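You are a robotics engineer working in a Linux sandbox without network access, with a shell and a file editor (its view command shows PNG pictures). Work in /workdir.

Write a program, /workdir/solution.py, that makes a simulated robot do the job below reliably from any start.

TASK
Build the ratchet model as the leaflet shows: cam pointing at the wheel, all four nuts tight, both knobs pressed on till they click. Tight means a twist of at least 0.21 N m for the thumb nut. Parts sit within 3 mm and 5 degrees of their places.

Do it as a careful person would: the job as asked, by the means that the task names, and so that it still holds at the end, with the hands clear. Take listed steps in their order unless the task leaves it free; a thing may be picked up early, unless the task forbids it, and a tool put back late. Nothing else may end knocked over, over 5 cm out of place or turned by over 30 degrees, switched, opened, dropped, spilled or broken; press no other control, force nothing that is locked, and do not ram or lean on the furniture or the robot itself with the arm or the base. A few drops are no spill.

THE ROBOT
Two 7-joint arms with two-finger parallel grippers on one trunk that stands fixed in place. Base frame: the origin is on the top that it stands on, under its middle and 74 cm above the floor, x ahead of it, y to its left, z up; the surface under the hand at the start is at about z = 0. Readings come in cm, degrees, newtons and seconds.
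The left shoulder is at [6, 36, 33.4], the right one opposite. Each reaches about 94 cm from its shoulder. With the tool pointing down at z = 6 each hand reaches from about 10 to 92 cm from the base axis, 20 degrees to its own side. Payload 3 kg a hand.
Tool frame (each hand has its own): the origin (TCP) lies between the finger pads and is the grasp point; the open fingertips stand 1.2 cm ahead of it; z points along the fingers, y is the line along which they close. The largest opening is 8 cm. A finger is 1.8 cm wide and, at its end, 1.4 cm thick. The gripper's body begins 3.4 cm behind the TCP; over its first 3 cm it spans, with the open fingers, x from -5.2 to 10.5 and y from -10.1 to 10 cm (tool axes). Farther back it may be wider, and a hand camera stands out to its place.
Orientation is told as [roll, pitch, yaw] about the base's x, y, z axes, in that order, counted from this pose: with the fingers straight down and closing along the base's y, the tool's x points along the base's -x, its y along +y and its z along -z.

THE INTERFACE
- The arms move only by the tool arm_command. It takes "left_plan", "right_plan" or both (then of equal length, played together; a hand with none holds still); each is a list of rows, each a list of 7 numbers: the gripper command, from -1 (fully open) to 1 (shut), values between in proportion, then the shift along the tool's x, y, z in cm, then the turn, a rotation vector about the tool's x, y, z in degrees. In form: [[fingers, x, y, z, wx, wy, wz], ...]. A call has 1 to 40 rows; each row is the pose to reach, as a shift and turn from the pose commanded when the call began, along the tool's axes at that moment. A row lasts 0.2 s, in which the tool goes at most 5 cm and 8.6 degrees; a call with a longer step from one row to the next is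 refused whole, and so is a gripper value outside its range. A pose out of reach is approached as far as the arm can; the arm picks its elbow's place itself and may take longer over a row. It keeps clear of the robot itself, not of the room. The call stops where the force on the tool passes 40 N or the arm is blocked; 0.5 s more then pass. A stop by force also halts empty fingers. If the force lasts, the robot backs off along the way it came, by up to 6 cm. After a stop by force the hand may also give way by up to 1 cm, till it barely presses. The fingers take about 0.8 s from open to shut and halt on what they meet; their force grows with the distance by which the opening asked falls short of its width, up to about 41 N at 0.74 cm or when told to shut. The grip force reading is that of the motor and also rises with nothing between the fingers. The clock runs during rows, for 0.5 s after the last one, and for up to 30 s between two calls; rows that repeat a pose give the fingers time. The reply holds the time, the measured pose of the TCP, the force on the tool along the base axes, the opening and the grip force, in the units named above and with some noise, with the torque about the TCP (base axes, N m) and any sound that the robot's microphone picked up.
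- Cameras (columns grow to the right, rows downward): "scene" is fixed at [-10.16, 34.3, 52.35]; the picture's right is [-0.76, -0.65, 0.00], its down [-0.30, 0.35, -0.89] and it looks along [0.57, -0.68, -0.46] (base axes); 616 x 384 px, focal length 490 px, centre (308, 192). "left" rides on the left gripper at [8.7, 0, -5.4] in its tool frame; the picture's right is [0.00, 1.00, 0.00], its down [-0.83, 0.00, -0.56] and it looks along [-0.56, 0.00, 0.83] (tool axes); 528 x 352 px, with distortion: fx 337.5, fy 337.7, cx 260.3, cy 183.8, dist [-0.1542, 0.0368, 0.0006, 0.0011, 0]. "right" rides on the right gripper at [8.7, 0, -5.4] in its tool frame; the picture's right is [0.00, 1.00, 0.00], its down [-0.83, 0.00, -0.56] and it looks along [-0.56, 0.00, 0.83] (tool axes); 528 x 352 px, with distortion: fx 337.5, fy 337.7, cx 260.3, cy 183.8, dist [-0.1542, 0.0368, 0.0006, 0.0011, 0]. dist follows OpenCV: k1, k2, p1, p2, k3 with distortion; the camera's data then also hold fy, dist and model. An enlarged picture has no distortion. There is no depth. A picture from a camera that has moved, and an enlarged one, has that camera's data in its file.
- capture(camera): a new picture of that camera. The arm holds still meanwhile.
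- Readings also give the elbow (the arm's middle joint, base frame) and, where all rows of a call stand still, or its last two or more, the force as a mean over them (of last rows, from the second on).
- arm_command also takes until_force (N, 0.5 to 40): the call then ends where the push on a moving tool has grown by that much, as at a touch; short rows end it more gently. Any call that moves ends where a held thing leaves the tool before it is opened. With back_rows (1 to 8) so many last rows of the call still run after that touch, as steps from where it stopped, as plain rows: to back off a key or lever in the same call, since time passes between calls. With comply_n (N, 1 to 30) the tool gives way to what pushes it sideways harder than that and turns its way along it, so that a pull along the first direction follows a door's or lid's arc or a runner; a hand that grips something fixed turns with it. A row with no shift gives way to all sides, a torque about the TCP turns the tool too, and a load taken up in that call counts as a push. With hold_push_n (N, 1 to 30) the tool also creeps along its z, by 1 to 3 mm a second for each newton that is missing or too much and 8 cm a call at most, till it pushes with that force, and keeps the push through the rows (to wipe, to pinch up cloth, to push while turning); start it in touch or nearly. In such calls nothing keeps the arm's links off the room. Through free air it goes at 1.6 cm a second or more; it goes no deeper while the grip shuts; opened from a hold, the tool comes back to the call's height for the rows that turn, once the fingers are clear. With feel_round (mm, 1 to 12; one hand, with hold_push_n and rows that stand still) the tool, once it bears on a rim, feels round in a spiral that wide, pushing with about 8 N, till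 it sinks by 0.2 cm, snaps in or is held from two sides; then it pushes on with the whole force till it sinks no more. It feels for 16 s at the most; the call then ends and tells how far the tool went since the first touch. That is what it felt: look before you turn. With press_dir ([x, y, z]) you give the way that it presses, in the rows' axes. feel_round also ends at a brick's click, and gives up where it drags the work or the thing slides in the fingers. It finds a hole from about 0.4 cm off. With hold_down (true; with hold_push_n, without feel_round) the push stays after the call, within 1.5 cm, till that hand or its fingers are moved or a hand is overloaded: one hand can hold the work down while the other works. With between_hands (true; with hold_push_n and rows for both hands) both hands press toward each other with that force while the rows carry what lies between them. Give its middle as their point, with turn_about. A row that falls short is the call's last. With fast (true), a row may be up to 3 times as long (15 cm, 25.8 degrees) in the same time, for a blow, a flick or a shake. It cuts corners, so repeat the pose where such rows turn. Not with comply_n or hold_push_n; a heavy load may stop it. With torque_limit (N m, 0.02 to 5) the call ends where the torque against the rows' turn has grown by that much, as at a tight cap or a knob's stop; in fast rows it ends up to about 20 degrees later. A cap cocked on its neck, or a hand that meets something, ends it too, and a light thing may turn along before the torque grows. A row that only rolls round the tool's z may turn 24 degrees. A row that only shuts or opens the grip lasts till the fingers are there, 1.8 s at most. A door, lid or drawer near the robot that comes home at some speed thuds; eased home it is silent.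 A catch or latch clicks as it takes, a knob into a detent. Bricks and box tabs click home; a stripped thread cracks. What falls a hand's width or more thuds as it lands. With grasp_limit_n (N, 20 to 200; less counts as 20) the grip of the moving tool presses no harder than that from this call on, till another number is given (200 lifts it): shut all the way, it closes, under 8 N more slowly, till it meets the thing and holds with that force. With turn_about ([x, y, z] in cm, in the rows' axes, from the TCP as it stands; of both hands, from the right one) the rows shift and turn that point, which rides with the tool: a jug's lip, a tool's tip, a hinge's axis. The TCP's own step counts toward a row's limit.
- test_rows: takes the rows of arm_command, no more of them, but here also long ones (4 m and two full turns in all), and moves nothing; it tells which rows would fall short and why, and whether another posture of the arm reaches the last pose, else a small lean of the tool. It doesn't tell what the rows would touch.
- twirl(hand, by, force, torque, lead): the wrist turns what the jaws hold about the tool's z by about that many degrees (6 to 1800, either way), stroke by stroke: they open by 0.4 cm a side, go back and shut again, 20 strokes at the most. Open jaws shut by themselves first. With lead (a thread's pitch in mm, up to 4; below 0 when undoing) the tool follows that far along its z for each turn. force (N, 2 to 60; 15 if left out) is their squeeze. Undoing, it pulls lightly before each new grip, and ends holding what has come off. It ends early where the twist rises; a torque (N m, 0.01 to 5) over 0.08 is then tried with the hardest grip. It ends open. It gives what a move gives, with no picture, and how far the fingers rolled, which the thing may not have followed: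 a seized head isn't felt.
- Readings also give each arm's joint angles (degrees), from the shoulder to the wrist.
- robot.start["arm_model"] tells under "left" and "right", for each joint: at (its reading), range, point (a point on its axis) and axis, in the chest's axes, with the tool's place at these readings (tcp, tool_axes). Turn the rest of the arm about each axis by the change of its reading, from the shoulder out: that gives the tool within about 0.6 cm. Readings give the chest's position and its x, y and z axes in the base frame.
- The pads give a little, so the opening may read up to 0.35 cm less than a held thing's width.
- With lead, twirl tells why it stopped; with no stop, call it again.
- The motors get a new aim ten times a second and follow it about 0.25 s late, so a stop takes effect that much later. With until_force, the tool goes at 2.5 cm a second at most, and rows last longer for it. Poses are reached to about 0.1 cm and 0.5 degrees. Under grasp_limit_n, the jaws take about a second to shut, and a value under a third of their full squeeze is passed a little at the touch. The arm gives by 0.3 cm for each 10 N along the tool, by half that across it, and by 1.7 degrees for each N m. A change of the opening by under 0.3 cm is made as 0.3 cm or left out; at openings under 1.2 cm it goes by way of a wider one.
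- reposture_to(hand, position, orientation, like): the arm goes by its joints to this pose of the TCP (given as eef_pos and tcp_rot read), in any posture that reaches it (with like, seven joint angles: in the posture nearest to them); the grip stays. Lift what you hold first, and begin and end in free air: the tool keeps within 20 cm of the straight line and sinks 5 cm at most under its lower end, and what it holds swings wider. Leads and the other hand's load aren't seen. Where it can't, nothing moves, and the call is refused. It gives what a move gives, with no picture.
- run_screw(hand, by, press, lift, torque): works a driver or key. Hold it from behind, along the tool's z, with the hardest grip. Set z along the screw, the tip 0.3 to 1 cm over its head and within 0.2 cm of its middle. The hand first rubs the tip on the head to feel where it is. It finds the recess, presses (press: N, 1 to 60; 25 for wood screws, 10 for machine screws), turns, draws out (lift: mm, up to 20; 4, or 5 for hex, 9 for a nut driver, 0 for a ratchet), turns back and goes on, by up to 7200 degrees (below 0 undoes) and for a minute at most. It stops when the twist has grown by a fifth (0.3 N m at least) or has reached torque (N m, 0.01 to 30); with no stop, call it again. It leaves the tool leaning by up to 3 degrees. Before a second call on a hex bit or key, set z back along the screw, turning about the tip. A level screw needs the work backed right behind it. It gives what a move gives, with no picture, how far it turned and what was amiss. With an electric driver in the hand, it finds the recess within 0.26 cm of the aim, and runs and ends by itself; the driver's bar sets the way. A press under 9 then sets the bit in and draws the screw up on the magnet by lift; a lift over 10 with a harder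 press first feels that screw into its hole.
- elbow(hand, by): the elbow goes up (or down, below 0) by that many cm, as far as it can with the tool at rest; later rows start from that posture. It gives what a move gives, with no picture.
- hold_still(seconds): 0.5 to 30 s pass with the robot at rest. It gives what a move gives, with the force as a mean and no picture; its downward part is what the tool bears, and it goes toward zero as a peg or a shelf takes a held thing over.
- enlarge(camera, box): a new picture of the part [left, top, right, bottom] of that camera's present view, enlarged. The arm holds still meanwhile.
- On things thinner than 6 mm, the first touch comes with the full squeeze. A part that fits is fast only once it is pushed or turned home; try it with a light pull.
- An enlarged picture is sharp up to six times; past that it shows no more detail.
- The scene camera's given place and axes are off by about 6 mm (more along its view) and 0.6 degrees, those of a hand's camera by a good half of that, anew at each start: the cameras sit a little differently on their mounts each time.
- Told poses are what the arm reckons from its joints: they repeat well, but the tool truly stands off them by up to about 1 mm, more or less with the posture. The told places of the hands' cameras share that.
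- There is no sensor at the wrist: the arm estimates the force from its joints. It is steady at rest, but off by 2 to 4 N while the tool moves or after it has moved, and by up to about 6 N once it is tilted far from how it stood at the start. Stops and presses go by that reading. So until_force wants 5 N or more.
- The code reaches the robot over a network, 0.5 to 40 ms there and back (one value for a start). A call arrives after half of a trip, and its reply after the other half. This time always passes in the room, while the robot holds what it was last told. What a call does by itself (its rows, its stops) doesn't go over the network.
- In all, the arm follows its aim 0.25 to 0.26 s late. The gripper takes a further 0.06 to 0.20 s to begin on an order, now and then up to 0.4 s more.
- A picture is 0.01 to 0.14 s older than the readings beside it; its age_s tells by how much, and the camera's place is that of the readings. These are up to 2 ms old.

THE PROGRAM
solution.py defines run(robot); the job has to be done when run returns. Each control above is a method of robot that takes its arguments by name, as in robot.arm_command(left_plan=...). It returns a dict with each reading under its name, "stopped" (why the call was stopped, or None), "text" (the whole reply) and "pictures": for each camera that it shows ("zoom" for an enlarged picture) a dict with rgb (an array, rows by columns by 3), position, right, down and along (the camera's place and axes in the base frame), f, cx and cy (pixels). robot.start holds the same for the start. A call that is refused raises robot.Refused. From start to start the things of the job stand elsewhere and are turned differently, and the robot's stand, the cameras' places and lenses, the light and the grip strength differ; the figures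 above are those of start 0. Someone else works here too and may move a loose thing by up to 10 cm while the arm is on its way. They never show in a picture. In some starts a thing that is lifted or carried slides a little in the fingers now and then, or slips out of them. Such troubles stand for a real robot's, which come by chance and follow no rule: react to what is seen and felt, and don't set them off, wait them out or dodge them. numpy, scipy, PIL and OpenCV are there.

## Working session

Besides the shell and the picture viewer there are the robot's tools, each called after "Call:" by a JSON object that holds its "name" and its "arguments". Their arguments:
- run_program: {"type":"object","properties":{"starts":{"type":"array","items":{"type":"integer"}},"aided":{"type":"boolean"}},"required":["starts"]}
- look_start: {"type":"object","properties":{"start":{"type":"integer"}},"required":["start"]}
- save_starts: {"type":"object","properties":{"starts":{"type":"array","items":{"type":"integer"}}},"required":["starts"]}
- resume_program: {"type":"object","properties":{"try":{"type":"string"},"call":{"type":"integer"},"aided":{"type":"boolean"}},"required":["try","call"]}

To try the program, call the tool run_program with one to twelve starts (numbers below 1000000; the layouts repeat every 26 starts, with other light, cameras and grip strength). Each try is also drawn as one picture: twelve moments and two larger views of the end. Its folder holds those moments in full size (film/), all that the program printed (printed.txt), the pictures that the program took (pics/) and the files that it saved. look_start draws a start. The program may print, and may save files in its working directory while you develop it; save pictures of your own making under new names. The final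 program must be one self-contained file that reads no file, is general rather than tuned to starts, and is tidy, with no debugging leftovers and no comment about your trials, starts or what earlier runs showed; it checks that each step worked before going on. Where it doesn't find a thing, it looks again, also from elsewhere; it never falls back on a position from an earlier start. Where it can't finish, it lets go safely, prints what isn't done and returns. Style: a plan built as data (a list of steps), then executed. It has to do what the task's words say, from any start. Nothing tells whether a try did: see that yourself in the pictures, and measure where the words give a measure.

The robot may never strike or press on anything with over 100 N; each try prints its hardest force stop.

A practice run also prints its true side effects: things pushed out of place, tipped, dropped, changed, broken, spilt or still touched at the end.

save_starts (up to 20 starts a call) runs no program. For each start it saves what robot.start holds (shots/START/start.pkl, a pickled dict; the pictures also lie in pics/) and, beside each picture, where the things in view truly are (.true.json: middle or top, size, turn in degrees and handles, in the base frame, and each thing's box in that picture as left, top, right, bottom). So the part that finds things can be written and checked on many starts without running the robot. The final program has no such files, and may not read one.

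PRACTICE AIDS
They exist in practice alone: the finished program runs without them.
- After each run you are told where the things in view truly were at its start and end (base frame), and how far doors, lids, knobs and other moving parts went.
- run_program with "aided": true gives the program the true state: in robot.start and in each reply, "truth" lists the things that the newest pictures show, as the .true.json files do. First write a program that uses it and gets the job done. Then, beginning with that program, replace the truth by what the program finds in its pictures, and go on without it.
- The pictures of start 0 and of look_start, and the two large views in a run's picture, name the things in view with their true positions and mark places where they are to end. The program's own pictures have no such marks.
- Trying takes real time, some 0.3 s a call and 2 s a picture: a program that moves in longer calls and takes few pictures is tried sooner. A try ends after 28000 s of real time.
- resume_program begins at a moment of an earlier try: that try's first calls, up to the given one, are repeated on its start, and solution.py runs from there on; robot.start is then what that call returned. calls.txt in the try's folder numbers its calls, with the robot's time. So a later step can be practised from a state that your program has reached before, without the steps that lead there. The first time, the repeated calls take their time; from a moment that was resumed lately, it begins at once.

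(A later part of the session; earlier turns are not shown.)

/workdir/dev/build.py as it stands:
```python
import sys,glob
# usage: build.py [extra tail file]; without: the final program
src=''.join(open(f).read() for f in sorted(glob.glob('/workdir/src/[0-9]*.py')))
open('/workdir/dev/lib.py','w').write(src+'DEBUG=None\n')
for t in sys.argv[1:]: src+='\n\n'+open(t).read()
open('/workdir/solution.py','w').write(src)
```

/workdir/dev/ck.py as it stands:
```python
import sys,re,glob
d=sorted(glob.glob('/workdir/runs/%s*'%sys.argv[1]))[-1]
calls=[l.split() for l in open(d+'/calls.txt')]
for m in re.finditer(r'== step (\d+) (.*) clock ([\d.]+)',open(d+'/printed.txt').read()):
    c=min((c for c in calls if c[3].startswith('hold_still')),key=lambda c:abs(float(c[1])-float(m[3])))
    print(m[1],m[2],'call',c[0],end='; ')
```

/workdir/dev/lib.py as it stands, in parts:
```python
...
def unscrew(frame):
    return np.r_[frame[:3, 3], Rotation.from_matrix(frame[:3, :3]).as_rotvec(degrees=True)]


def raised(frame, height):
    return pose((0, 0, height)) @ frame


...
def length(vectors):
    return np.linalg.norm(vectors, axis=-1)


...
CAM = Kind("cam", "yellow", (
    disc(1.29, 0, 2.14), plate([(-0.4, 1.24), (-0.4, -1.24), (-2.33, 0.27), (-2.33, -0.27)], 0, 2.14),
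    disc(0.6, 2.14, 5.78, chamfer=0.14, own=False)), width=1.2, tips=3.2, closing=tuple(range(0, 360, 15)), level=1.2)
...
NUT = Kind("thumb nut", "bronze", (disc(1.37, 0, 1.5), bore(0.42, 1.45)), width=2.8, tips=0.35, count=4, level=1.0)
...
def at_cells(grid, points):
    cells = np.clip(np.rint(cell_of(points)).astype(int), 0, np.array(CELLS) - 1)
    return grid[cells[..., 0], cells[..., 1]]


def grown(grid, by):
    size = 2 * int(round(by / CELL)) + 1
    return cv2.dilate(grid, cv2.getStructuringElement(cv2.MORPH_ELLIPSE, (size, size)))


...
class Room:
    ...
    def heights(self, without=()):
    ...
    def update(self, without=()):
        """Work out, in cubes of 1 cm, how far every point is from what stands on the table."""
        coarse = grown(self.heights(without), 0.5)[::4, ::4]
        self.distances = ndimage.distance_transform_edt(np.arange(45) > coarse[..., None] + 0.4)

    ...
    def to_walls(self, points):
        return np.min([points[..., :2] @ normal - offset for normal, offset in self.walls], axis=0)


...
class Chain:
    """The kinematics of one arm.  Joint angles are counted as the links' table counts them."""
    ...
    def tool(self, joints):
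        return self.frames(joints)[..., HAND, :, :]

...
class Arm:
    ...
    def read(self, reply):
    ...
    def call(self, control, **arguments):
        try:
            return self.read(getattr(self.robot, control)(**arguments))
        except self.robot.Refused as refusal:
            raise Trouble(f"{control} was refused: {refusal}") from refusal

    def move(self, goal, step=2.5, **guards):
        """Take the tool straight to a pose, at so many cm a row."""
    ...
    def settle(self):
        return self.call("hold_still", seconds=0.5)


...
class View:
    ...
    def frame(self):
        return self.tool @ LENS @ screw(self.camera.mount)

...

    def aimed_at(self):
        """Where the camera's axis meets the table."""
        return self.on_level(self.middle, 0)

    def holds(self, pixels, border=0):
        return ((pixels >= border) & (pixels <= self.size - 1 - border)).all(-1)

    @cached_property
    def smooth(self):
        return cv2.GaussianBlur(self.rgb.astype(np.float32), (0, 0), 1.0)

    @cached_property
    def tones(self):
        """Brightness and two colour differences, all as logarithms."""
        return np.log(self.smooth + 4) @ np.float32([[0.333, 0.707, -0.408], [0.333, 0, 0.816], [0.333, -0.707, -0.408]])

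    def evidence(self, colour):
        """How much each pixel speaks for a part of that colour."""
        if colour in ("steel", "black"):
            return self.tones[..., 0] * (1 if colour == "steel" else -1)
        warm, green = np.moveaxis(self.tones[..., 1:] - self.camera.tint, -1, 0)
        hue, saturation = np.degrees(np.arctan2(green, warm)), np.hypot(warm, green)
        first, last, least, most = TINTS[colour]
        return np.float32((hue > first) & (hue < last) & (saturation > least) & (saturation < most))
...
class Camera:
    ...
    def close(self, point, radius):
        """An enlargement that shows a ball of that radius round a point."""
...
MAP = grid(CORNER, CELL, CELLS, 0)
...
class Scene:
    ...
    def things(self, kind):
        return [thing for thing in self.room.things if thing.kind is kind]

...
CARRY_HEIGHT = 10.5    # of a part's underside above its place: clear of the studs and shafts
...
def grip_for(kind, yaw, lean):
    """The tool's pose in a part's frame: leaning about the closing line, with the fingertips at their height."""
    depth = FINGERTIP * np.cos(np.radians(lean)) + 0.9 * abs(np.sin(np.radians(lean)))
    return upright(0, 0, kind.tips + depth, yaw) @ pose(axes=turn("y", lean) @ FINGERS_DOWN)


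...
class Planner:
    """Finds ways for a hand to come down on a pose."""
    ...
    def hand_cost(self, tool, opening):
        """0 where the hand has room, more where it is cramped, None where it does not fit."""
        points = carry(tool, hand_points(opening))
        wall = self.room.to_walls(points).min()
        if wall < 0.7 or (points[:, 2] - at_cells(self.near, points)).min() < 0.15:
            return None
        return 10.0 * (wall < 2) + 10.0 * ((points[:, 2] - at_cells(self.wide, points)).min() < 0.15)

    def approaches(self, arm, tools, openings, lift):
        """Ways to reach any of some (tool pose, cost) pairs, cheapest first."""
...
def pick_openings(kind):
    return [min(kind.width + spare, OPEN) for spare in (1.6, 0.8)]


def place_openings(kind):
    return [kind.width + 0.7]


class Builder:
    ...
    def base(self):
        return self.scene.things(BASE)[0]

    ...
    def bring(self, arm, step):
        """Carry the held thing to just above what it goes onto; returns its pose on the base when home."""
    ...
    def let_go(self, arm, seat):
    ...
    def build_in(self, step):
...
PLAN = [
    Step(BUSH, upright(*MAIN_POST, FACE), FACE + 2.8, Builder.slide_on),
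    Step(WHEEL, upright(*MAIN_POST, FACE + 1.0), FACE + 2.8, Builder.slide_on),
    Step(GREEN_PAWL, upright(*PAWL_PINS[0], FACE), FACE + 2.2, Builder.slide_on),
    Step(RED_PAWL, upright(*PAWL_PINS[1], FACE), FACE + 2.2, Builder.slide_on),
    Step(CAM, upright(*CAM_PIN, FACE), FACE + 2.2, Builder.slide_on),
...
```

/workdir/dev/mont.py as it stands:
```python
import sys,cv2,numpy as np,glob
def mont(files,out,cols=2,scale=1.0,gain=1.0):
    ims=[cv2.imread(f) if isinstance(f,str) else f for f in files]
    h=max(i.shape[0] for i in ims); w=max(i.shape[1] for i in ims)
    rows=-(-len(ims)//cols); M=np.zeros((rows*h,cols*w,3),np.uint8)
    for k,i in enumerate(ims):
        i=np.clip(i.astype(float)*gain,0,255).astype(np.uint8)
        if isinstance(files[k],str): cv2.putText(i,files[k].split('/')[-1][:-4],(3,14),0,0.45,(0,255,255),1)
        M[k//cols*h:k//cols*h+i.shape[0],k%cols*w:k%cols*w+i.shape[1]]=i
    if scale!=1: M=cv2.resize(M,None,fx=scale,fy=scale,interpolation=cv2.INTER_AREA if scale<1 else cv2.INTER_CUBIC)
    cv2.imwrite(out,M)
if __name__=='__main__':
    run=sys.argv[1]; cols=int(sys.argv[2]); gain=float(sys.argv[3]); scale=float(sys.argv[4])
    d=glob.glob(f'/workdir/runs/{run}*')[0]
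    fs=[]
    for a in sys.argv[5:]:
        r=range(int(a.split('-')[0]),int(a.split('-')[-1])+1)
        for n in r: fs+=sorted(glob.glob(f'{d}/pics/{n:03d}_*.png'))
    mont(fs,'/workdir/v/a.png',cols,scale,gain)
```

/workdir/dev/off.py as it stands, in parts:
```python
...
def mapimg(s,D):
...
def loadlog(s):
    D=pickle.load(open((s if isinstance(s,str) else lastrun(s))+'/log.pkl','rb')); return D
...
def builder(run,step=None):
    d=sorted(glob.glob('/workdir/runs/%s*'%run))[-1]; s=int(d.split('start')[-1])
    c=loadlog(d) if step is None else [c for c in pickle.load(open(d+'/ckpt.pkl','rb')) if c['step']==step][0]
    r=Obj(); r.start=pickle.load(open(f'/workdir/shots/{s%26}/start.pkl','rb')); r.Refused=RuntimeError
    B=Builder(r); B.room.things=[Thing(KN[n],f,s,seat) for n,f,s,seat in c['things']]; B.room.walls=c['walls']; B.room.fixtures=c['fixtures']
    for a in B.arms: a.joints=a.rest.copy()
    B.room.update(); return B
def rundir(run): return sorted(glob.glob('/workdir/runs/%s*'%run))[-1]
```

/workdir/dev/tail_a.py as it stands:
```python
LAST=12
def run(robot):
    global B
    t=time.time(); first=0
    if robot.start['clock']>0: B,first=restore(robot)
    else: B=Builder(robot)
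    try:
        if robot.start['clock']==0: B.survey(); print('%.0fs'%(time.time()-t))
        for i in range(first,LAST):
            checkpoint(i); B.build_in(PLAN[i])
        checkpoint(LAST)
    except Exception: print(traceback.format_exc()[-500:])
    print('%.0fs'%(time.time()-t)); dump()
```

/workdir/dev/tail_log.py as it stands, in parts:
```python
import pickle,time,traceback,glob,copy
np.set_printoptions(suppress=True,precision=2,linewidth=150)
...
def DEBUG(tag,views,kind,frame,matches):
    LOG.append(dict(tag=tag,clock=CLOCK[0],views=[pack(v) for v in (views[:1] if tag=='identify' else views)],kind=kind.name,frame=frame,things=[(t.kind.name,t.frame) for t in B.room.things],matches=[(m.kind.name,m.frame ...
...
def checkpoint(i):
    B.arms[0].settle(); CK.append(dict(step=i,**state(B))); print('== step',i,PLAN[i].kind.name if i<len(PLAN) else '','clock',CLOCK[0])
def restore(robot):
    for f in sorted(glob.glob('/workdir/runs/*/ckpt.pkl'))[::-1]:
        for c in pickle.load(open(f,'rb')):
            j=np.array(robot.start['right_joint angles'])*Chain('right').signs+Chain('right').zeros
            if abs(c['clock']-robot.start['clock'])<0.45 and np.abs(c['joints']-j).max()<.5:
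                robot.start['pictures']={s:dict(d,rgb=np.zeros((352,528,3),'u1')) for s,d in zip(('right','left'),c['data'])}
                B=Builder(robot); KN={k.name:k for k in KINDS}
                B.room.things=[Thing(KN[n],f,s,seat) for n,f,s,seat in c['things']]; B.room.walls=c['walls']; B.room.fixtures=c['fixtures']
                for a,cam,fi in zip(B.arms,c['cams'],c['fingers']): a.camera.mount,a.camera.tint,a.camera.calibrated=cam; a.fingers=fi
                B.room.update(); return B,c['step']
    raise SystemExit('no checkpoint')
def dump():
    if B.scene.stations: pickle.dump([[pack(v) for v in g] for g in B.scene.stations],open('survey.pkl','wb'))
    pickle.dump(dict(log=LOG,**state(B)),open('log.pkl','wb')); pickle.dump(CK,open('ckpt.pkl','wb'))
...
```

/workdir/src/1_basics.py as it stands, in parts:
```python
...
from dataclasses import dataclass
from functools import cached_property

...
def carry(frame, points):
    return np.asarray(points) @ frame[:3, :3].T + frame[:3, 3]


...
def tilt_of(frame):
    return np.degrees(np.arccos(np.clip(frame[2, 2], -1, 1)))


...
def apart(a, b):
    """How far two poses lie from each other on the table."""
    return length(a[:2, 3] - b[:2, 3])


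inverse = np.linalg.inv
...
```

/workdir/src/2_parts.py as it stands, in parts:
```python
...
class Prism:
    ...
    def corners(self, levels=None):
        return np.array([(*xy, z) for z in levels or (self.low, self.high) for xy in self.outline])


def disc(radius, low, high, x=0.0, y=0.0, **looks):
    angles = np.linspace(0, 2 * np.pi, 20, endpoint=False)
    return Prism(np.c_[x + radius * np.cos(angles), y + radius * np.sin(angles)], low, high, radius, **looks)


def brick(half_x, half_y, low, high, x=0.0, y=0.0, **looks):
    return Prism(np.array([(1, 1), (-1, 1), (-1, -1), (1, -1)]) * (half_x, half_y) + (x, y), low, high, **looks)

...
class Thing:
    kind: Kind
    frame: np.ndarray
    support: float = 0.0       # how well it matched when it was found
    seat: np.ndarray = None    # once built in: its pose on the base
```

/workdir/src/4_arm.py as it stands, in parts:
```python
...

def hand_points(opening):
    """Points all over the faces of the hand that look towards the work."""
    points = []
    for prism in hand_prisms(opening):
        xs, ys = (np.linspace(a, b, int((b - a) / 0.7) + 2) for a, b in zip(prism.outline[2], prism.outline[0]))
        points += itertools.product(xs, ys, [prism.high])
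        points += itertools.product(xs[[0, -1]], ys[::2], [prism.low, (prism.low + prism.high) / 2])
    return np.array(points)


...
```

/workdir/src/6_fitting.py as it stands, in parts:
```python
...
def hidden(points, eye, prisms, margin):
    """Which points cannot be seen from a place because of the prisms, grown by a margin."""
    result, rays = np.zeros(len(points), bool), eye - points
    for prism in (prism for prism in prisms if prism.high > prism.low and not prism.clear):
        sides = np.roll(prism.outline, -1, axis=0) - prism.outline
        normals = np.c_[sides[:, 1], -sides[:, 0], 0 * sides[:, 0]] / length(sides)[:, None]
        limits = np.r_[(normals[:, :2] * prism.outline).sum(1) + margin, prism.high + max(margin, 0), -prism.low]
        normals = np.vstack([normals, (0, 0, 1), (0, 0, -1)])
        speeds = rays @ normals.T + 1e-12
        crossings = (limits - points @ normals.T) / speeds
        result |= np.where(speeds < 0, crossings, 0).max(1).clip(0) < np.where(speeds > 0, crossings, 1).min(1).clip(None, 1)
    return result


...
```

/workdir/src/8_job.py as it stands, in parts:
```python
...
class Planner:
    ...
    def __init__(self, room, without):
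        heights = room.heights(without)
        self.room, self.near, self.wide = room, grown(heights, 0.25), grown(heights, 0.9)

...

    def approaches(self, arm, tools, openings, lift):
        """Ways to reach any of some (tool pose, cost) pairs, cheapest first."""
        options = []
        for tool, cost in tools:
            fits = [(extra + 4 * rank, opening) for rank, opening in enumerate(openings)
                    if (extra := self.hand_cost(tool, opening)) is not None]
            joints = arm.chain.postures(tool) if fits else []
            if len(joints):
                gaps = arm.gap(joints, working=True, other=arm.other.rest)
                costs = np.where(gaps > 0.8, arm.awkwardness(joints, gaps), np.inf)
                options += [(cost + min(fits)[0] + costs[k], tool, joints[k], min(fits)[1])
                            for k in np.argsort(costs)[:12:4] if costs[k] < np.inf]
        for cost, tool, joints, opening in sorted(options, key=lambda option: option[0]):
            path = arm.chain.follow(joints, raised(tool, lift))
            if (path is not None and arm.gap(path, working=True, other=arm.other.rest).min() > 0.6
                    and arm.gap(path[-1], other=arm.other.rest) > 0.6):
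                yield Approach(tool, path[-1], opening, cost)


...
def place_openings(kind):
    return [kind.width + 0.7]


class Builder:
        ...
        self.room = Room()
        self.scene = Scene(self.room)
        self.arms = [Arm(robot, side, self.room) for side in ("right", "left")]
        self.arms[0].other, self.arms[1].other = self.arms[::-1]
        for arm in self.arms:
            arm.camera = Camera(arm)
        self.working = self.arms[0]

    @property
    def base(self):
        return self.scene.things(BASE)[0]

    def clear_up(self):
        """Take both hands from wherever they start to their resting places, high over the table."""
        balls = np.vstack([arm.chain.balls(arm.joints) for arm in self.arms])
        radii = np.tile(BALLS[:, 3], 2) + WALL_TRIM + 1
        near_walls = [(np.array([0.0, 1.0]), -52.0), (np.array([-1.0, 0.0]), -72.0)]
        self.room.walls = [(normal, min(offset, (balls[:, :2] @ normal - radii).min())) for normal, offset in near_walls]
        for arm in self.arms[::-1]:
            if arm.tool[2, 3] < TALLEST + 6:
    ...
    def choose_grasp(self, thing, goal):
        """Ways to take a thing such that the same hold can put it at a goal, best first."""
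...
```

Call:
{"name": "resume_program", "arguments": {"try": "025_start7", "call": 134}}

```text
start 7: the program crashed; ended at 117 s after 0 calls; force stops 0; side effects: none; picture: runs/026_start7/film.png
truly, at the start (base frame, cm): ratchet model base middle [30.5, -10.0, 3.7], turned -91.0 degrees; wide bronze bush middle [20.0, -26.0, 0.5], turned 1.0 degrees; toothed ratchet wheel middle [18.9, 9.6, 2.5], turned -116.0 degrees; green model pawl middle [32.1, -34.5, 1.1], turned -17.0 degrees; red model pawl middle [49.4, -37.2, 1.1], turned -95.0 degrees; yellow selector cam middle [27.6, 26.4, 2.9], turned -44.0 degrees; black spring block middle [17.6, -3.6, 1.1], turned -136.0 degrees; black spring block middle [11.6, -15.3, 1.1], turned 71.0 degrees; cover spacer middle [39.8, -40.1, 1.9], turned -46.0 degrees; cover spacer middle [42.2, -20.1, 1.9], turned -131.0 degrees; cover spacer middle [43.3, -9.1, 1.9], turned -157.0 degrees; cover spacer middle [26.8, -25.6, 1.9], turned -16.0 degrees; clear model cover middle [43.0, 14.5, 1.2], turned -94.0 degrees; thumb nut middle [43.9, -30.0, 0.8], turned -27.0 degrees; thumb nut middle [24.8, -34.6, 0.8], turned -146.0 degrees; thumb nut middle [36.3, -27.6, 0.8], turned 66.0 degrees
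truly, at the end (base frame, cm): ratchet model base middle [30.5, -10.0, 3.7], turned -91.0 degrees; wide bronze bush middle [30.5, -6.3, 2.1], turned 73.0 degrees; toothed ratchet wheel middle [18.9, 9.6, 2.5], turned -116.0 degrees; green model pawl middle [32.1, -34.5, 1.1], turned -17.0 degrees; yellow selector cam middle [27.6, 26.4, 2.9], turned -44.0 degrees; black spring block middle [17.6, -3.6, 1.1], turned -136.0 degrees; black spring block middle [11.6, -15.3, 1.1], turned 71.0 degrees; cover spacer middle [39.8, -40.1, 1.9], turned -46.0 degrees; cover spacer middle [42.2, -20.1, 1.9], turned -131.0 degrees; cover spacer middle [43.3, -9.1, 1.9], turned -157.0 degrees; cover spacer middle [26.8, -25.6, 1.9], turned -16.0 degrees; clear model cover middle [43.0, 14.5, 1.2], turned -94.0 degrees; thumb nut middle [43.9, -30.0, 0.8], turned -27.0 degrees; thumb nut middle [24.8, -34.6, 0.8], turned -146.0 degrees; thumb nut middle [36.3, -27.6, 0.8], turned 66.0 degrees; thumb nut middle [33.1, -45.5, 0.8], turned 2.0 degrees
no checkpoint
```

```bash
cd /workdir; python3 - <<'E'
p='dev/tail_log.py'; s=open(p).read()
s=s.replace("if abs(c['clock']-robot.start['clock'])<0.45 and np.abs(c['joints']-j).max()<.5:","if abs(c['clock']-robot.start['clock'])<2+.02*c['clock'] and length(Chain('right').tool(c['joints'])[:3,3]-robot.start['right_eef_pos'])<.5 and f.split('start')[-1].split('/')[0]==os.getcwd().split('start')[-1]:\n                print('restored',f[14:17],c['clock'],robot.start['clock'],np.abs(c['joints']-j).max())")
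s=s.replace("import pickle,","import os,pickle,")
open(p,'w').write(s)
E
python3 dev/build.py dev/tail_log.py dev/tail_a.py
```

```text
(no output)
```

Call:
{"name": "resume_program", "arguments": {"try": "025_start7", "call": 134}}

```text
start 7: the program ran to its end; ended at 279 s after 130 calls; force stops 0; side effects: none; picture: runs/027_start7/film.png
truly, at the start (base frame, cm): ratchet model base middle [30.5, -10.0, 3.7], turned -91.0 degrees; wide bronze bush middle [20.0, -26.0, 0.5], turned 1.0 degrees; toothed ratchet wheel middle [18.9, 9.6, 2.5], turned -116.0 degrees; green model pawl middle [32.1, -34.5, 1.1], turned -17.0 degrees; red model pawl middle [49.4, -37.2, 1.1], turned -95.0 degrees; yellow selector cam middle [27.6, 26.4, 2.9], turned -44.0 degrees; black spring block middle [17.6, -3.6, 1.1], turned -136.0 degrees; black spring block middle [11.6, -15.3, 1.1], turned 71.0 degrees; cover spacer middle [39.8, -40.1, 1.9], turned -46.0 degrees; cover spacer middle [42.2, -20.1, 1.9], turned -131.0 degrees; cover spacer middle [43.3, -9.1, 1.9], turned -157.0 degrees; cover spacer middle [26.8, -25.6, 1.9], turned -16.0 degrees; clear model cover middle [43.0, 14.5, 1.2], turned -94.0 degrees; thumb nut middle [43.9, -30.0, 0.8], turned -27.0 degrees; thumb nut middle [24.8, -34.6, 0.8], turned -146.0 degrees; thumb nut middle [36.3, -27.6, 0.8], turned 66.0 degrees
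truly, at the end (base frame, cm): ratchet model base middle [30.5, -10.0, 3.7], turned -91.0 degrees; toothed ratchet wheel middle [30.6, -6.3, 5.1], turned 131.0 degrees; green model pawl middle [33.4, -12.7, 2.7], turned -92.0 degrees; red model pawl middle [27.4, -12.6, 2.7], turned -91.0 degrees; yellow selector cam middle [27.6, 26.4, 2.9], turned -44.0 degrees; black spring block middle [17.6, -3.6, 1.1], turned -136.0 degrees; black spring block middle [11.6, -15.3, 1.1], turned 71.0 degrees; cover spacer middle [39.8, -40.1, 1.9], turned -46.0 degrees; cover spacer middle [42.2, -20.1, 1.9], turned -131.0 degrees; cover spacer middle [43.3, -9.1, 1.9], turned -157.0 degrees; cover spacer middle [26.8, -25.6, 1.9], turned -16.0 degrees; clear model cover middle [43.0, 14.5, 1.2], turned -94.0 degrees; thumb nut middle [43.9, -30.0, 0.8], turned -27.0 degrees; big purple knob middle [43.9, -3.2, 1.6], turned -62.0 degrees; small yellow knob middle [48.9, -23.8, 1.1], turned -65.0 degrees; model leaflet middle [62.4, -12.0, 13.3], turned -90.0 degrees
restored 025 117.3 117.1 6.5
== step 1 wheel clock 118.2
  missing wheel
  right width 1.55 cost 5 support 0.78 0.82 z 0.03
   hold [-0.03 -0.03  0.01  0.01] 0.73
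   hold [-0.   -0.03  0.01  0.03] 0.75
   base [ 0.06  0.01 -0.01  0.02  0.02 -0.  ] 1.00 0.58
   hold [ 0.01 -0.    0.   -0.02] 0.69
   base [-0.01 -0.02 -0.01 -0.02  0.    0.03] 0.85 0.82
   down [-0.01 -0.03  0.04] [-2.2  1.2 -1.1] True
   base [-0.    0.03  0.02  0.02  0.01  0.04] 1.00 0.92
   placed [0.01 0.01 0.02 1.54] 0.72
== step 2 green pawl clock 166.3
  left width 1.91 cost 16 support 0.96 0.95 z 0.02
   hold [-0.05 -0.03  0.01 -0.47] 0.98
   hold [-0.   -0.01  0.   -0.24] 0.99
   base [ 0.01  0.03  0.02 -0.01 -0.01 -0.01] 1.00 0.50
   hold [-0.01  0.    0.    0.06] 0.84
   base [-0.01 -0.01 -0.01 -0.05 -0.03 -0.01] 0.98 0.55
   down [-0.01  0.03 -0.03] [-1.4  2.2  0.1] True
   base [-0.03  0.   -0.   -0.   -0.02  0.01] 1.00 0.59
   placed [-0.01  0.01  0.02  0.09] 0.82
== step 3 red pawl clock 240.7
  right width 1.91 cost 36 support 0.96 0.95 z -0.02
   hold [-0.14 -0.03 -0.06 -0.2 ] 1.00
   hold [-0.01  0.   -0.03  0.16] 1.00
   base [ 0.03 -0.14 -0.03 -0.01 -0.05  0.42] 1.00 0.64
   hold [-0.02 -0.   -0.02  0.09] 1.00
   base [-0.07 -0.01 -0.01 -0.06 -0.07 -0.08] 0.96 0.70
   down [-0.1  -0.02 -0.12] [-1.8  0.7  3.2] True
   base [ 0.02  0.01 -0.01  0.03 -0.15  0.08] 1.00 0.82
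   placed [ 0.02 -0.02 -0.04 -0.99] 1.00
== step 4 cam clock 279.2
Traceback (most recent call last):
  File "solution.py", line 1435, in run
    checkpoint(i); B.build_in(PLAN[i])
                   ~~~~~~~~~~^^^^^^^^^
  File "solution.py", line 1344, in build_in
    arm, approach = next(self.choose_grasp(thing, self.base.frame @ step.seat))
                    ~~~~^^^^^^^^^^^^^^^^^^^^^^^^^^^^^^^^^^^^^^^^^^^^^^^^^^^^^^^
StopIteration

72s
```

```bash
cd /workdir/dev; cat > t2.py <<'E'
from off import *
B=builder('027',4); th=B.scene.things(CAM)[0]; B.room.update([th]); P=Planner(B.room,[th]); goal=B.base.frame@PLAN[4].seat
for arm in B.arms:
  for lean in (0,12,-12,24):
    a=[yaw for yaw in CAM.closing if P.hand_cost(th.frame@grip_for(CAM,yaw,lean),2.0) is not None]
    b=[yaw for yaw in a if next(P.approaches(arm,[(th.frame@grip_for(CAM,yaw,lean),0)],[2.0],CARRY_HEIGHT),None)]
    c=[yaw for yaw in CAM.closing if next(P.approaches(arm,[(goal@grip_for(CAM,yaw,lean),0)],[2.0],CARRY_HEIGHT),None)]
    print(arm.side,lean,a,b,len(c))
im=mapimg(7,loadlog(rundir('027'))); cv2.imwrite('/workdir/v/a.png',cv2.resize(im,None,fx=2,fy=2))
E
python3 t2.py
```

```text
right 0 [] [] 21
right 12 [] [] 19
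right -12 [] [] 15
right 24 [] [] 20
left 0 [] [] 24
left 12 [] [] 24
left -12 [] [] 24
left 24 [] [] 24
```

View /workdir/v/a.png

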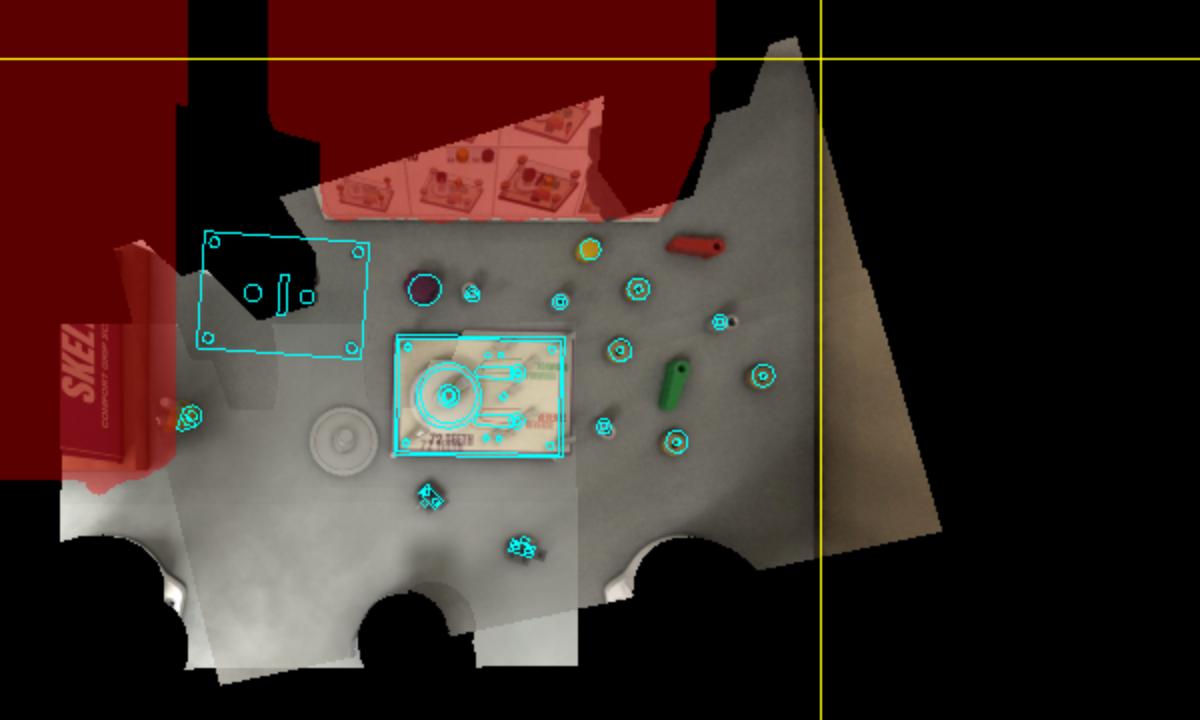

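```bash
cd /workdir; python3 - <<'E'
import pickle,sys; sys.path.insert(0,'dev')
from off import *
f=rundir('027')+'/ckpt.pkl'; C=pickle.load(open(f,'rb'))
for c in C:
    fx=c['fixtures'].copy(); y=MAP[...,1]; m=(y>15); fx[m]=np.minimum(fx[m],np.where(y[m]>31.3,3+5*(y[m]-31.3),0)); c['fixtures']=fx
pickle.dump(C,open(f,'wb'))
E
python3 dev/ck.py 027
```

```text
1 wheel call 135; 2 green pawl call 177; 3 red pawl call 233; 4 cam call 264; 
```

Call:
{"name": "resume_program", "arguments": {"try": "027_start7", "call": 264}}

```text
start 7: the program ran to its end; ended at 312 s after 28 calls; force stops 0; side effects: none; picture: runs/028_start7/film.png
truly, at the start (base frame, cm): ratchet model base middle [30.5, -10.0, 3.7], turned -91.0 degrees; wide bronze bush middle [20.0, -26.0, 0.5], turned 1.0 degrees; toothed ratchet wheel middle [18.9, 9.6, 2.5], turned -116.0 degrees; green model pawl middle [32.1, -34.5, 1.1], turned -17.0 degrees; red model pawl middle [49.4, -37.2, 1.1], turned -95.0 degrees; yellow selector cam middle [27.6, 26.4, 2.9], turned -44.0 degrees; black spring block middle [17.6, -3.6, 1.1], turned -136.0 degrees; black spring block middle [11.6, -15.3, 1.1], turned 71.0 degrees; cover spacer middle [39.8, -40.1, 1.9], turned -46.0 degrees; cover spacer middle [42.2, -20.1, 1.9], turned -131.0 degrees; cover spacer middle [43.3, -9.1, 1.9], turned -157.0 degrees; cover spacer middle [26.8, -25.6, 1.9], turned -16.0 degrees; clear model cover middle [43.0, 14.5, 1.2], turned -94.0 degrees; thumb nut middle [43.9, -30.0, 0.8], turned -27.0 degrees; thumb nut middle [24.8, -34.6, 0.8], turned -146.0 degrees; thumb nut middle [36.3, -27.6, 0.8], turned 66.0 degrees
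truly, at the end (base frame, cm): ratchet model base middle [30.5, -10.0, 3.7], turned -91.0 degrees; toothed ratchet wheel middle [30.6, -6.3, 5.1], turned 131.0 degrees; green model pawl middle [33.4, -12.7, 2.7], turned -92.0 degrees; red model pawl middle [27.4, -12.6, 2.7], turned -91.0 degrees; yellow selector cam middle [30.4, -12.5, 4.5], turned -91.0 degrees; black spring block middle [17.6, -3.6, 1.1], turned -136.0 degrees; black spring block middle [11.6, -15.3, 1.1], turned 71.0 degrees; cover spacer middle [39.8, -40.1, 1.9], turned -46.0 degrees; cover spacer middle [42.2, -20.1, 1.9], turned -131.0 degrees; cover spacer middle [43.3, -9.1, 1.9], turned -157.0 degrees; clear model cover middle [43.0, 14.5, 1.2], turned -94.0 degrees; thumb nut middle [36.3, -27.6, 0.8], turned 66.0 degrees; big purple knob middle [43.9, -3.2, 1.6], turned -62.0 degrees; small yellow knob middle [48.9, -23.8, 1.1], turned -65.0 degrees; model leaflet middle [62.4, -12.0, 13.3], turned -90.0 degrees
restored 027 279.2 279.2 0.0
== step 4 cam clock 280.4
  right width 1.13 cost 17 support 0.97 0.96 z 0.12
   hold [-0.   -0.07  0.05 -0.32] 0.94
   hold [-0.02  0.02 -0.03 -0.11] 0.93
   base [ 0.05  0.   -0.    0.04 -0.07  0.01] 1.00 0.67
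   hold [ 0.02 -0.02  0.03  0.01] 0.96
   base [-0.02 -0.01  0.    0.05 -0.1   0.01] 0.94 0.77
   down [-0.05 -0.02  0.18] [-2.1 -0.5  2. ] True
   base [ 0.02  0.03  0.    0.03 -0.09 -0.05] 1.00 0.82
   placed [-0.02  0.    0.14 -0.15] 0.90
== step 5 spring block clock 311.7
Traceback (most recent call last):
  File "solution.py", line 1435, in run
    checkpoint(i); B.build_in(PLAN[i])
                   ~~~~~~~~~~^^^^^^^^^
  File "solution.py", line 1344, in build_in
    arm, approach = next(self.choose_grasp(thing, self.base.frame @ step.seat))
                    ~~~~^^^^^^^^^^^^^^^^^^^^^^^^^^^^^^^^^^^^^^^^^^^^^^^^^^^^^^^
StopIteration

16s
```

```bash
cd /workdir; python3 - <<'E'
p='src/2_parts.py'; s=open(p).read()
s=s.replace('''        return np.array([(*xy, z) for z in levels or (self.low, self.high) for xy in self.outline])
''','''        return np.array([(*xy, z) for z in levels or (self.low, self.high) for xy in self.outline])

    @cached_property
    def faces(self):
        """The outward normals of the faces and their distances from the origin."""
        sides = np.roll(self.outline, -1, axis=0) - self.outline
        normals = np.c_[sides[:, 1], -sides[:, 0], 0 * sides[:, 0]] / length(sides)[:, None]
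        limits = (normals[:, :2] * self.outline).sum(1)
        return np.vstack([normals, (0, 0, 1), (0, 0, -1)]), np.r_[limits, self.high, -self.low]
''')
s=s.replace('''    seat: np.ndarray = None    # once built in: its pose on the base
''','''    seat: np.ndarray = None    # once built in: its pose on the base

    def clearance(self, points):
        """How near to it the nearest of some points comes, counted up to 1 cm."""
        local = carry(inverse(self.frame), points)
        local = local[(length(local[:, :2]) < self.kind.extent + 1) & (local[:, 2] < self.kind.height + 1)]
        faces = (prism.faces for prism in self.kind.prisms if prism.high > prism.low and len(local))
        return min([1.0] + [(local @ normals.T - limits).max(1).min() for normals, limits in faces])
''')
s=s.replace('''    @property
    def height(self):''','''    @cached_property
    def height(self):''').replace('''    @property
    def middle(self):''','''    @cached_property
    def middle(self):''').replace('''    @property
    def reach(self):
        return max(length(prism.outline).max() for prism in self.prisms if prism.own)
''','''    @cached_property
    def reach(self):
        """How far from its axis it has its own colour."""
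        return max(length(prism.outline).max() for prism in self.prisms if prism.own)

    @cached_property
    def extent(self):
        return max(length(prism.outline).max() for prism in self.prisms)
''')
open(p,'w').write(s)
p='src/6_fitting.py'; s=open(p).read()
i=s.index("        sides = np.roll(prism.outline, -1, axis=0) - prism.outline\n        normals = np.c_[sides"); j=s.index("        speeds = rays")
s=s[:i]+"""        normals, limits = prism.faces
        limits = limits + np.r_[np.full(len(limits) - 2, margin), max(margin, 0), 0]
"""+s[j:]
open(p,'w').write(s)
p='src/8_job.py'; s=open(p).read()
i=s.index("        heights = room.heights(without)"); j=s.index("    def approaches(")
s=s[:i]+'''        self.room, self.things = room, [thing for thing in room.things if thing not in without]
        self.near, self.wide = grown(room.fixtures, 0.25), grown(room.fixtures, 1)

    def hand_cost(self, tool, opening):
        """0 where the hand has room, more where it is cramped, None where it does not fit."""
        points = carry(tool, hand_points(opening))
        wall = self.room.to_walls(points).min()
        if wall < 0.7 or (points[:, 2] - at_cells(self.near, points)).min() < 0.15:
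            return None
        gap = min(thing.clearance(points) for thing in self.things if apart(thing.frame, tool) < thing.kind.extent + 14)
        if gap < 0.15:
            return None
        return 10.0 * (wall < 2) + 10.0 * ((points[:, 2] - at_cells(self.wide, points)).min() < 0.15) + 20 * (1 - gap)

'''+s[j:]
s=s.replace("gap = min(thing.clearance(points) for thing in self.things if apart(thing.frame, tool) < thing.kind.extent + 14)","gap = min([1] + [thing.clearance(points) for thing in self.things if apart(thing.frame, tool) < thing.kind.extent + 14])")
open(p,'w').write(s)
p='src/4_arm.py'; s=open(p).read()
s=s.replace("def hand_points(opening):","@cache\ndef hand_points(opening):").replace("int((b - a) / 0.7) + 2","int((b - a) / 0.55) + 2")
open(p,'w').write(s)
p='src/1_basics.py'; s=open(p).read()
s=s.replace("import cached_property","import cache, cached_property")
open(p,'w').write(s)
E
sed -i 's/^LAST=12/LAST=12/' dev/tail_a.py; python3 dev/build.py dev/tail_log.py dev/tail_a.py; python3 dev/ck.py 028; cat > dev/t2.py <<'E'
from off import *
B=builder('028',5)
for i in range(5,12):
    st=PLAN[i]; th=[t for t in B.scene.things(st.kind) if t.seat is None][0]; t=time.time()
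    r=next(B.choose_grasp(th,B.base.frame@st.seat),None); print(st.kind.name,r and (r[0].side,round(r[1].cost),round(180-tilt_of(r[1].tool)),r[1].hover.round(0)),'%.1fs'%(time.time()-t))
    th.seat=st.seat; th.frame=B.base.frame@st.seat
E
cd dev; python3 t2.py
```

```text
4 cam call 265; 5 spring block call 292; spring block None 0.2s
spring block None 0.2s
spacer ('right', 17, 0, array([  36.,    5.,   -1., -146.,    0.,  151.,   69.])) 0.3s
spacer ('left', 13, 0, array([ -70.,   31.,   -1., -104.,    1.,  136.,    3.])) 0.6s
spacer ('right', 20, 12, array([ 118.,   27., -108., -167.,   33.,  155.,  -76.])) 0.9s
spacer ('right', 10, 0, array([  25.,   -3.,   -1., -157.,   -0.,  154.,   43.])) 0.3s
cover None 0.5s
```

```bash
cd /workdir/dev; cat > t2.py <<'E'
from off import *
B=builder('028',5)
for st in (PLAN[5],PLAN[11]):
  th=[t for t in B.scene.things(st.kind) if t.seat is None][0]; P=Planner(B.room,[th]); goal=B.base.frame@st.seat; k=st.kind
  for name,fr,op in (('take',th.frame,pick_openings(k)[1]),('put',goal,place_openings(k)[0])):
    for yaw in k.closing:
        tool=fr@grip_for(k,yaw,0); pts=carry(tool,hand_points(op))
        print(k.name,name,yaw,P.hand_cost(tool,op),sorted((round(t.clearance(pts),2),t.kind.name) for t in P.things)[:2])
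E
python3 t2.py
```

```text
spring block take 90 None [(np.float64(-0.11), 'base'), (1.0, 'bush')]
spring block take 270 None [(np.float64(-0.11), 'base'), (1.0, 'bush')]
spring block put 90 13.209491225070334 [(np.float64(0.34), 'green pawl'), (np.float64(0.35), 'base')]
spring block put 270 13.209491225070334 [(np.float64(0.34), 'green pawl'), (np.float64(0.35), 'base')]
cover take 90 0.0 [(1.0, 'base'), (1.0, 'bush')]
cover take 270 0.0 [(1.0, 'base'), (1.0, 'bush')]
cover put 90 None [(np.float64(0.05), 'cam'), (np.float64(0.3), 'wheel')]
cover put 270 None [(np.float64(0.05), 'cam'), (np.float64(0.3), 'wheel')]
```

```bash
cd /workdir; sed -i 's/return \[kind.width + 0.7\]/return [kind.width + 0.45]/' src/8_job.py; sed -i 's/^        for i in range(first,LAST):/        for i in range(first,LAST):\n            if i in SKIP: continue/; s/^LAST=12/LAST=12; SKIP=(5,6)/' dev/tail_a.py; python3 dev/build.py dev/tail_log.py dev/tail_a.py
```

```text
(no output)
```

Call:
{"name": "resume_program", "arguments": {"try": "028_start7", "call": 292}}

```text
start 7: the program ran to its end; ended at 540 s after 176 calls; force stops 0; side effects: none; picture: runs/029_start7/film.png
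truly, at the start (base frame, cm): ratchet model base middle [30.5, -10.0, 3.7], turned -91.0 degrees; wide bronze bush middle [20.0, -26.0, 0.5], turned 1.0 degrees; toothed ratchet wheel middle [18.9, 9.6, 2.5], turned -116.0 degrees; green model pawl middle [32.1, -34.5, 1.1], turned -17.0 degrees; red model pawl middle [49.4, -37.2, 1.1], turned -95.0 degrees; yellow selector cam middle [27.6, 26.4, 2.9], turned -44.0 degrees; black spring block middle [17.6, -3.6, 1.1], turned -136.0 degrees; black spring block middle [11.6, -15.3, 1.1], turned 71.0 degrees; cover spacer middle [39.8, -40.1, 1.9], turned -46.0 degrees; cover spacer middle [42.2, -20.1, 1.9], turned -131.0 degrees; cover spacer middle [43.3, -9.1, 1.9], turned -157.0 degrees; cover spacer middle [26.8, -25.6, 1.9], turned -16.0 degrees; clear model cover middle [43.0, 14.5, 1.2], turned -94.0 degrees; thumb nut middle [43.9, -30.0, 0.8], turned -27.0 degrees; thumb nut middle [24.8, -34.6, 0.8], turned -146.0 degrees; thumb nut middle [36.3, -27.6, 0.8], turned 66.0 degrees
truly, at the end (base frame, cm): ratchet model base middle [30.5, -10.0, 3.7], turned -91.0 degrees; toothed ratchet wheel middle [30.6, -6.3, 5.1], turned 131.0 degrees; green model pawl middle [33.4, -12.7, 2.7], turned -92.0 degrees; red model pawl middle [27.4, -12.6, 2.7], turned -91.0 degrees; yellow selector cam middle [30.4, -12.5, 4.5], turned -91.0 degrees; black spring block middle [17.6, -3.6, 1.1], turned -136.0 degrees; black spring block middle [11.6, -15.3, 1.1], turned 71.0 degrees; cover spacer middle [24.2, -18.9, 3.5], turned 174.0 degrees; cover spacer middle [24.7, -0.9, 3.5], turned 50.0 degrees; cover spacer middle [36.2, -19.2, 3.5], turned -53.0 degrees; cover spacer middle [36.7, -1.2, 3.5], turned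 -17.0 degrees; clear model cover middle [30.4, -10.1, 6.6], turned -91.0 degrees; thumb nut middle [43.9, -30.0, 0.8], turned -27.0 degrees; thumb nut middle [36.3, -27.6, 0.8], turned 66.0 degrees; big purple knob middle [43.9, -3.2, 1.6], turned -62.0 degrees; small yellow knob middle [48.9, -23.8, 1.1], turned -65.0 degrees
restored 028 311.7 311.7 0.0
== step 7 spacer clock 312.9
  right width 1.74 cost 11 support 0.78 0.91 z 0.08
   hold [-0.05 -0.01  0.03 -0.  ] 0.93
   hold [-0.04 -0.02  0.03  0.03] 1.00
   base [ 0.01  0.06  0.02 -0.02 -0.06 -0.41] 0.86 0.66
   hold [-0.01 -0.    0.01  0.03] 1.00
   base [-0.   -0.07 -0.01 -0.02 -0.06  0.31] 0.81 0.70
   down [ 0.05 -0.05  3.88] [-1.2  0.3  0.9] True
   base [ 0.11  0.02  0.   -0.04 -0.1   0.  ] 1.00 0.89
   placed [ 0.01 -0.02  0.19  3.44] 0.92
== step 8 spacer clock 341.2
  missing spacer
  right width 1.72 cost 20 support 0.86 0.95 z 0.13
   hold [-0.01  0.05 -0.07 -0.03] 0.96
   hold [ 0.   -0.   -0.    0.03] 0.96
   base [-0.11 -0.02 -0.01 -0.   -0.    0.06] 1.00 0.57
   hold [-0.   -0.01  0.01 -0.19] 0.92
   base [-0.01 -0.   -0.01  0.02  0.02 -0.02] 1.00 0.55
   down [ 0.03 -0.08  0.09] [-0.3  2.1  4.3] True
   base [-0.02  0.01  0.03  0.    0.01  0.05] 1.00 0.55
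   placed [ 0.02 -0.08  0.27  8.15] 0.90
== step 9 spacer clock 415.2
  right width 1.74 cost 11 support 0.77 0.93 z 0.12
   hold [-0.04 -0.01  0.   -0.12] 1.00
   hold [-0.02  0.04 -0.02 -0.21] 0.97
   base [-0.03  0.05  0.   -0.02 -0.02 -0.01] 1.00 0.67
   hold [-0.02  0.03 -0.02  0.3 ] 0.83
   base [-0.01 -0.   -0.01 -0.01 -0.05 -0.01] 0.96 0.72
   down [ 0.02 -0.02  0.03] [0.1 0.3 3.4] True
   base [-0.01  0.01  0.01 -0.03 -0.03  0.02] 1.00 0.84
   placed [ 0.04  0.03 -0.02  8.65] 0.82
== step 10 spacer clock 454.1
  left width 1.7 cost 13 support 0.96 0.96 z 0.12
   hold [ 0.08 -0.05 -0.04  0.  ] 0.89
   hold [-0.    0.   -0.   -0.06] 0.82
   base [ 0.04  0.09  0.03 -0.02  0.01 -0.34] 0.99 0.62
   hold [-0.   -0.   -0.    0.06] 0.92
   base [ 0.01  0.01 -0.02 -0.02  0.03  0.04] 0.97 0.64
   down [ 0.03 -0.02  0.03] [-0.4  3.3  4.2] False
   base [ 0.02 -0.02 -0.01 -0.03  0.03 -0.03] 0.99 0.87
   placed [0.05 0.   0.02 5.18] 0.91
== step 11 cover clock 498.1
  right width 0.99 cost 11 support 0.76 0.80 z 0.03
   hold [-0.03  0.07  0.02 -0.12] 0.83
   hold [ 0.01 -0.06  0.02 -0.07] 0.89
   base [-0.02 -0.13 -0.01 -0.07 -0.02  0.34] 1.00 0.83
   hold [ 0.   -0.02  0.01 -0.06] 0.87
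   base [-0.02  0.   -0.01 -0.09  0.02  0.  ] 1.00 0.84
   down [-0.    0.04  0.05] [-1.4  1.8  0.6] True
   base [ 0.01  0.01 -0.01 -0.02 -0.03 -0.05] 1.00 0.85
   placed [ 0.01  0.19 -0.22  0.12] 0.86
== step 12 thumb nut clock 540.4
107s
```

```bash
cd /workdir; python3 dev/ck.py 029; cat > dev/tail_p.py <<'E'
def brief(r,side):
    return ' | '.join(l for l in r['text'].split('\n') if not re.match(r'(left_|right_|chest|clock)',l))[:420]
import re
def screw_on(self,arm,step):
    seat=self.bring(arm,step); home=self.base.frame@seat
    def st(tag,r): print(tag,unscrew(inverse(home)@arm.tool@arm.grip).round(2),'F',arm.force,'T',r[arm.side+'_torque'],'w',arm.width,'t',r['clock'],brief(r,arm.side))
    r=arm.move(raised(home,-0.3)@inverse(arm.grip),step=.2,until_force=6); st('down',r); st('still',arm.settle())
    DEBUG('hold',[arm.camera.close(carry(arm.load.frame,NUT.middle),3)],NUT,arm.load.frame,[])
    for i in range(5):
        r=arm.call('twirl',hand=arm.side,by=[360,360,1800,1800,720][i],torque=0.3,lead=1.25); st('twirl',r)
        DEBUG('hold',[arm.camera.close(carry(arm.load.frame,NUT.middle),3)],NUT,arm.load.frame,[])
    arm.fingers=1-2*arm.width/8
    self.let_go(arm,seat)
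def run(robot):
    global B
    B,first=restore(robot)
    try:
        PLAN[12].method=screw_on; B.build_in(PLAN[12]); checkpoint(13)
    except Exception: print(traceback.format_exc()[-500:])
    dump()
E
python3 dev/build.py dev/tail_log.py dev/tail_p.py
```

```text
7 spacer call 293; 8 spacer call 319; 9 spacer call 371; 10 spacer call 400; 11 cover call 433; 12 thumb nut call 467; 
```

Call:
{"name": "resume_program", "arguments": {"try": "029_start7", "call": 468}}

```text
refused: call: 1 to 467 in that try
```

Call:
{"name": "resume_program", "arguments": {"try": "029_start7", "call": 467}}

```text
start 7: the program crashed; ended at 540 s after 0 calls; force stops 0; side effects: none; picture: runs/030_start7/film.png
truly, at the start (base frame, cm): ratchet model base middle [30.5, -10.0, 3.7], turned -91.0 degrees; wide bronze bush middle [20.0, -26.0, 0.5], turned 1.0 degrees; toothed ratchet wheel middle [18.9, 9.6, 2.5], turned -116.0 degrees; green model pawl middle [32.1, -34.5, 1.1], turned -17.0 degrees; red model pawl middle [49.4, -37.2, 1.1], turned -95.0 degrees; yellow selector cam middle [27.6, 26.4, 2.9], turned -44.0 degrees; black spring block middle [17.6, -3.6, 1.1], turned -136.0 degrees; black spring block middle [11.6, -15.3, 1.1], turned 71.0 degrees; cover spacer middle [39.8, -40.1, 1.9], turned -46.0 degrees; cover spacer middle [42.2, -20.1, 1.9], turned -131.0 degrees; cover spacer middle [43.3, -9.1, 1.9], turned -157.0 degrees; cover spacer middle [26.8, -25.6, 1.9], turned -16.0 degrees; clear model cover middle [43.0, 14.5, 1.2], turned -94.0 degrees; thumb nut middle [43.9, -30.0, 0.8], turned -27.0 degrees; thumb nut middle [24.8, -34.6, 0.8], turned -146.0 degrees; thumb nut middle [36.3, -27.6, 0.8], turned 66.0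 degrees
truly, at the end (base frame, cm): ratchet model base middle [30.5, -10.0, 3.7], turned -91.0 degrees; toothed ratchet wheel middle [30.6, -6.3, 5.1], turned 131.0 degrees; green model pawl middle [33.4, -12.7, 2.7], turned -92.0 degrees; red model pawl middle [27.4, -12.6, 2.7], turned -91.0 degrees; yellow selector cam middle [30.4, -12.5, 4.5], turned -91.0 degrees; black spring block middle [17.6, -3.6, 1.1], turned -136.0 degrees; black spring block middle [11.6, -15.3, 1.1], turned 71.0 degrees; cover spacer middle [24.2, -18.9, 3.5], turned 174.0 degrees; cover spacer middle [24.7, -0.9, 3.5], turned 50.0 degrees; cover spacer middle [36.2, -19.2, 3.5], turned -53.0 degrees; cover spacer middle [36.7, -1.2, 3.5], turned -17.0 degrees; clear model cover middle [30.4, -10.1, 6.6], turned -91.0 degrees; thumb nut middle [43.9, -30.0, 0.8], turned -27.0 degrees; thumb nut middle [36.3, -27.6, 0.8], turned 66.0 degrees; big purple knob middle [43.9, -3.2, 1.6], turned -62.0 degrees; small yellow knob middle [48.9, -23.8, 1.1], turned -65.0 degrees
no checkpoint
```

```bash
cd /workdir; sed -i "s/robot.start\['right_eef_pos'\])<.5/robot.start['right_eef_pos'])<3/; s/    raise SystemExit('no checkpoint')/    raise SystemExit('no checkpoint %s %s %s'%(robot.start['clock'],robot.start['right_eef_pos'],j))/" dev/tail_log.py; python3 dev/build.py dev/tail_log.py dev/tail_p.py; python3 - <<'E'
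import sys; sys.path.insert(0,'dev')
from off import *
c=pickle.load(open(rundir('029')+'/ckpt.pkl','rb'))[-1]; print(c['clock'],c['joints'],Chain('right').tool(c['joints'])[:3,3])
E
```

```text
540.4 [  47.4   -8.1   -0.8 -163.9   -0.5  155.6   93.1] [ 30.51 -10.03  13.47]
```

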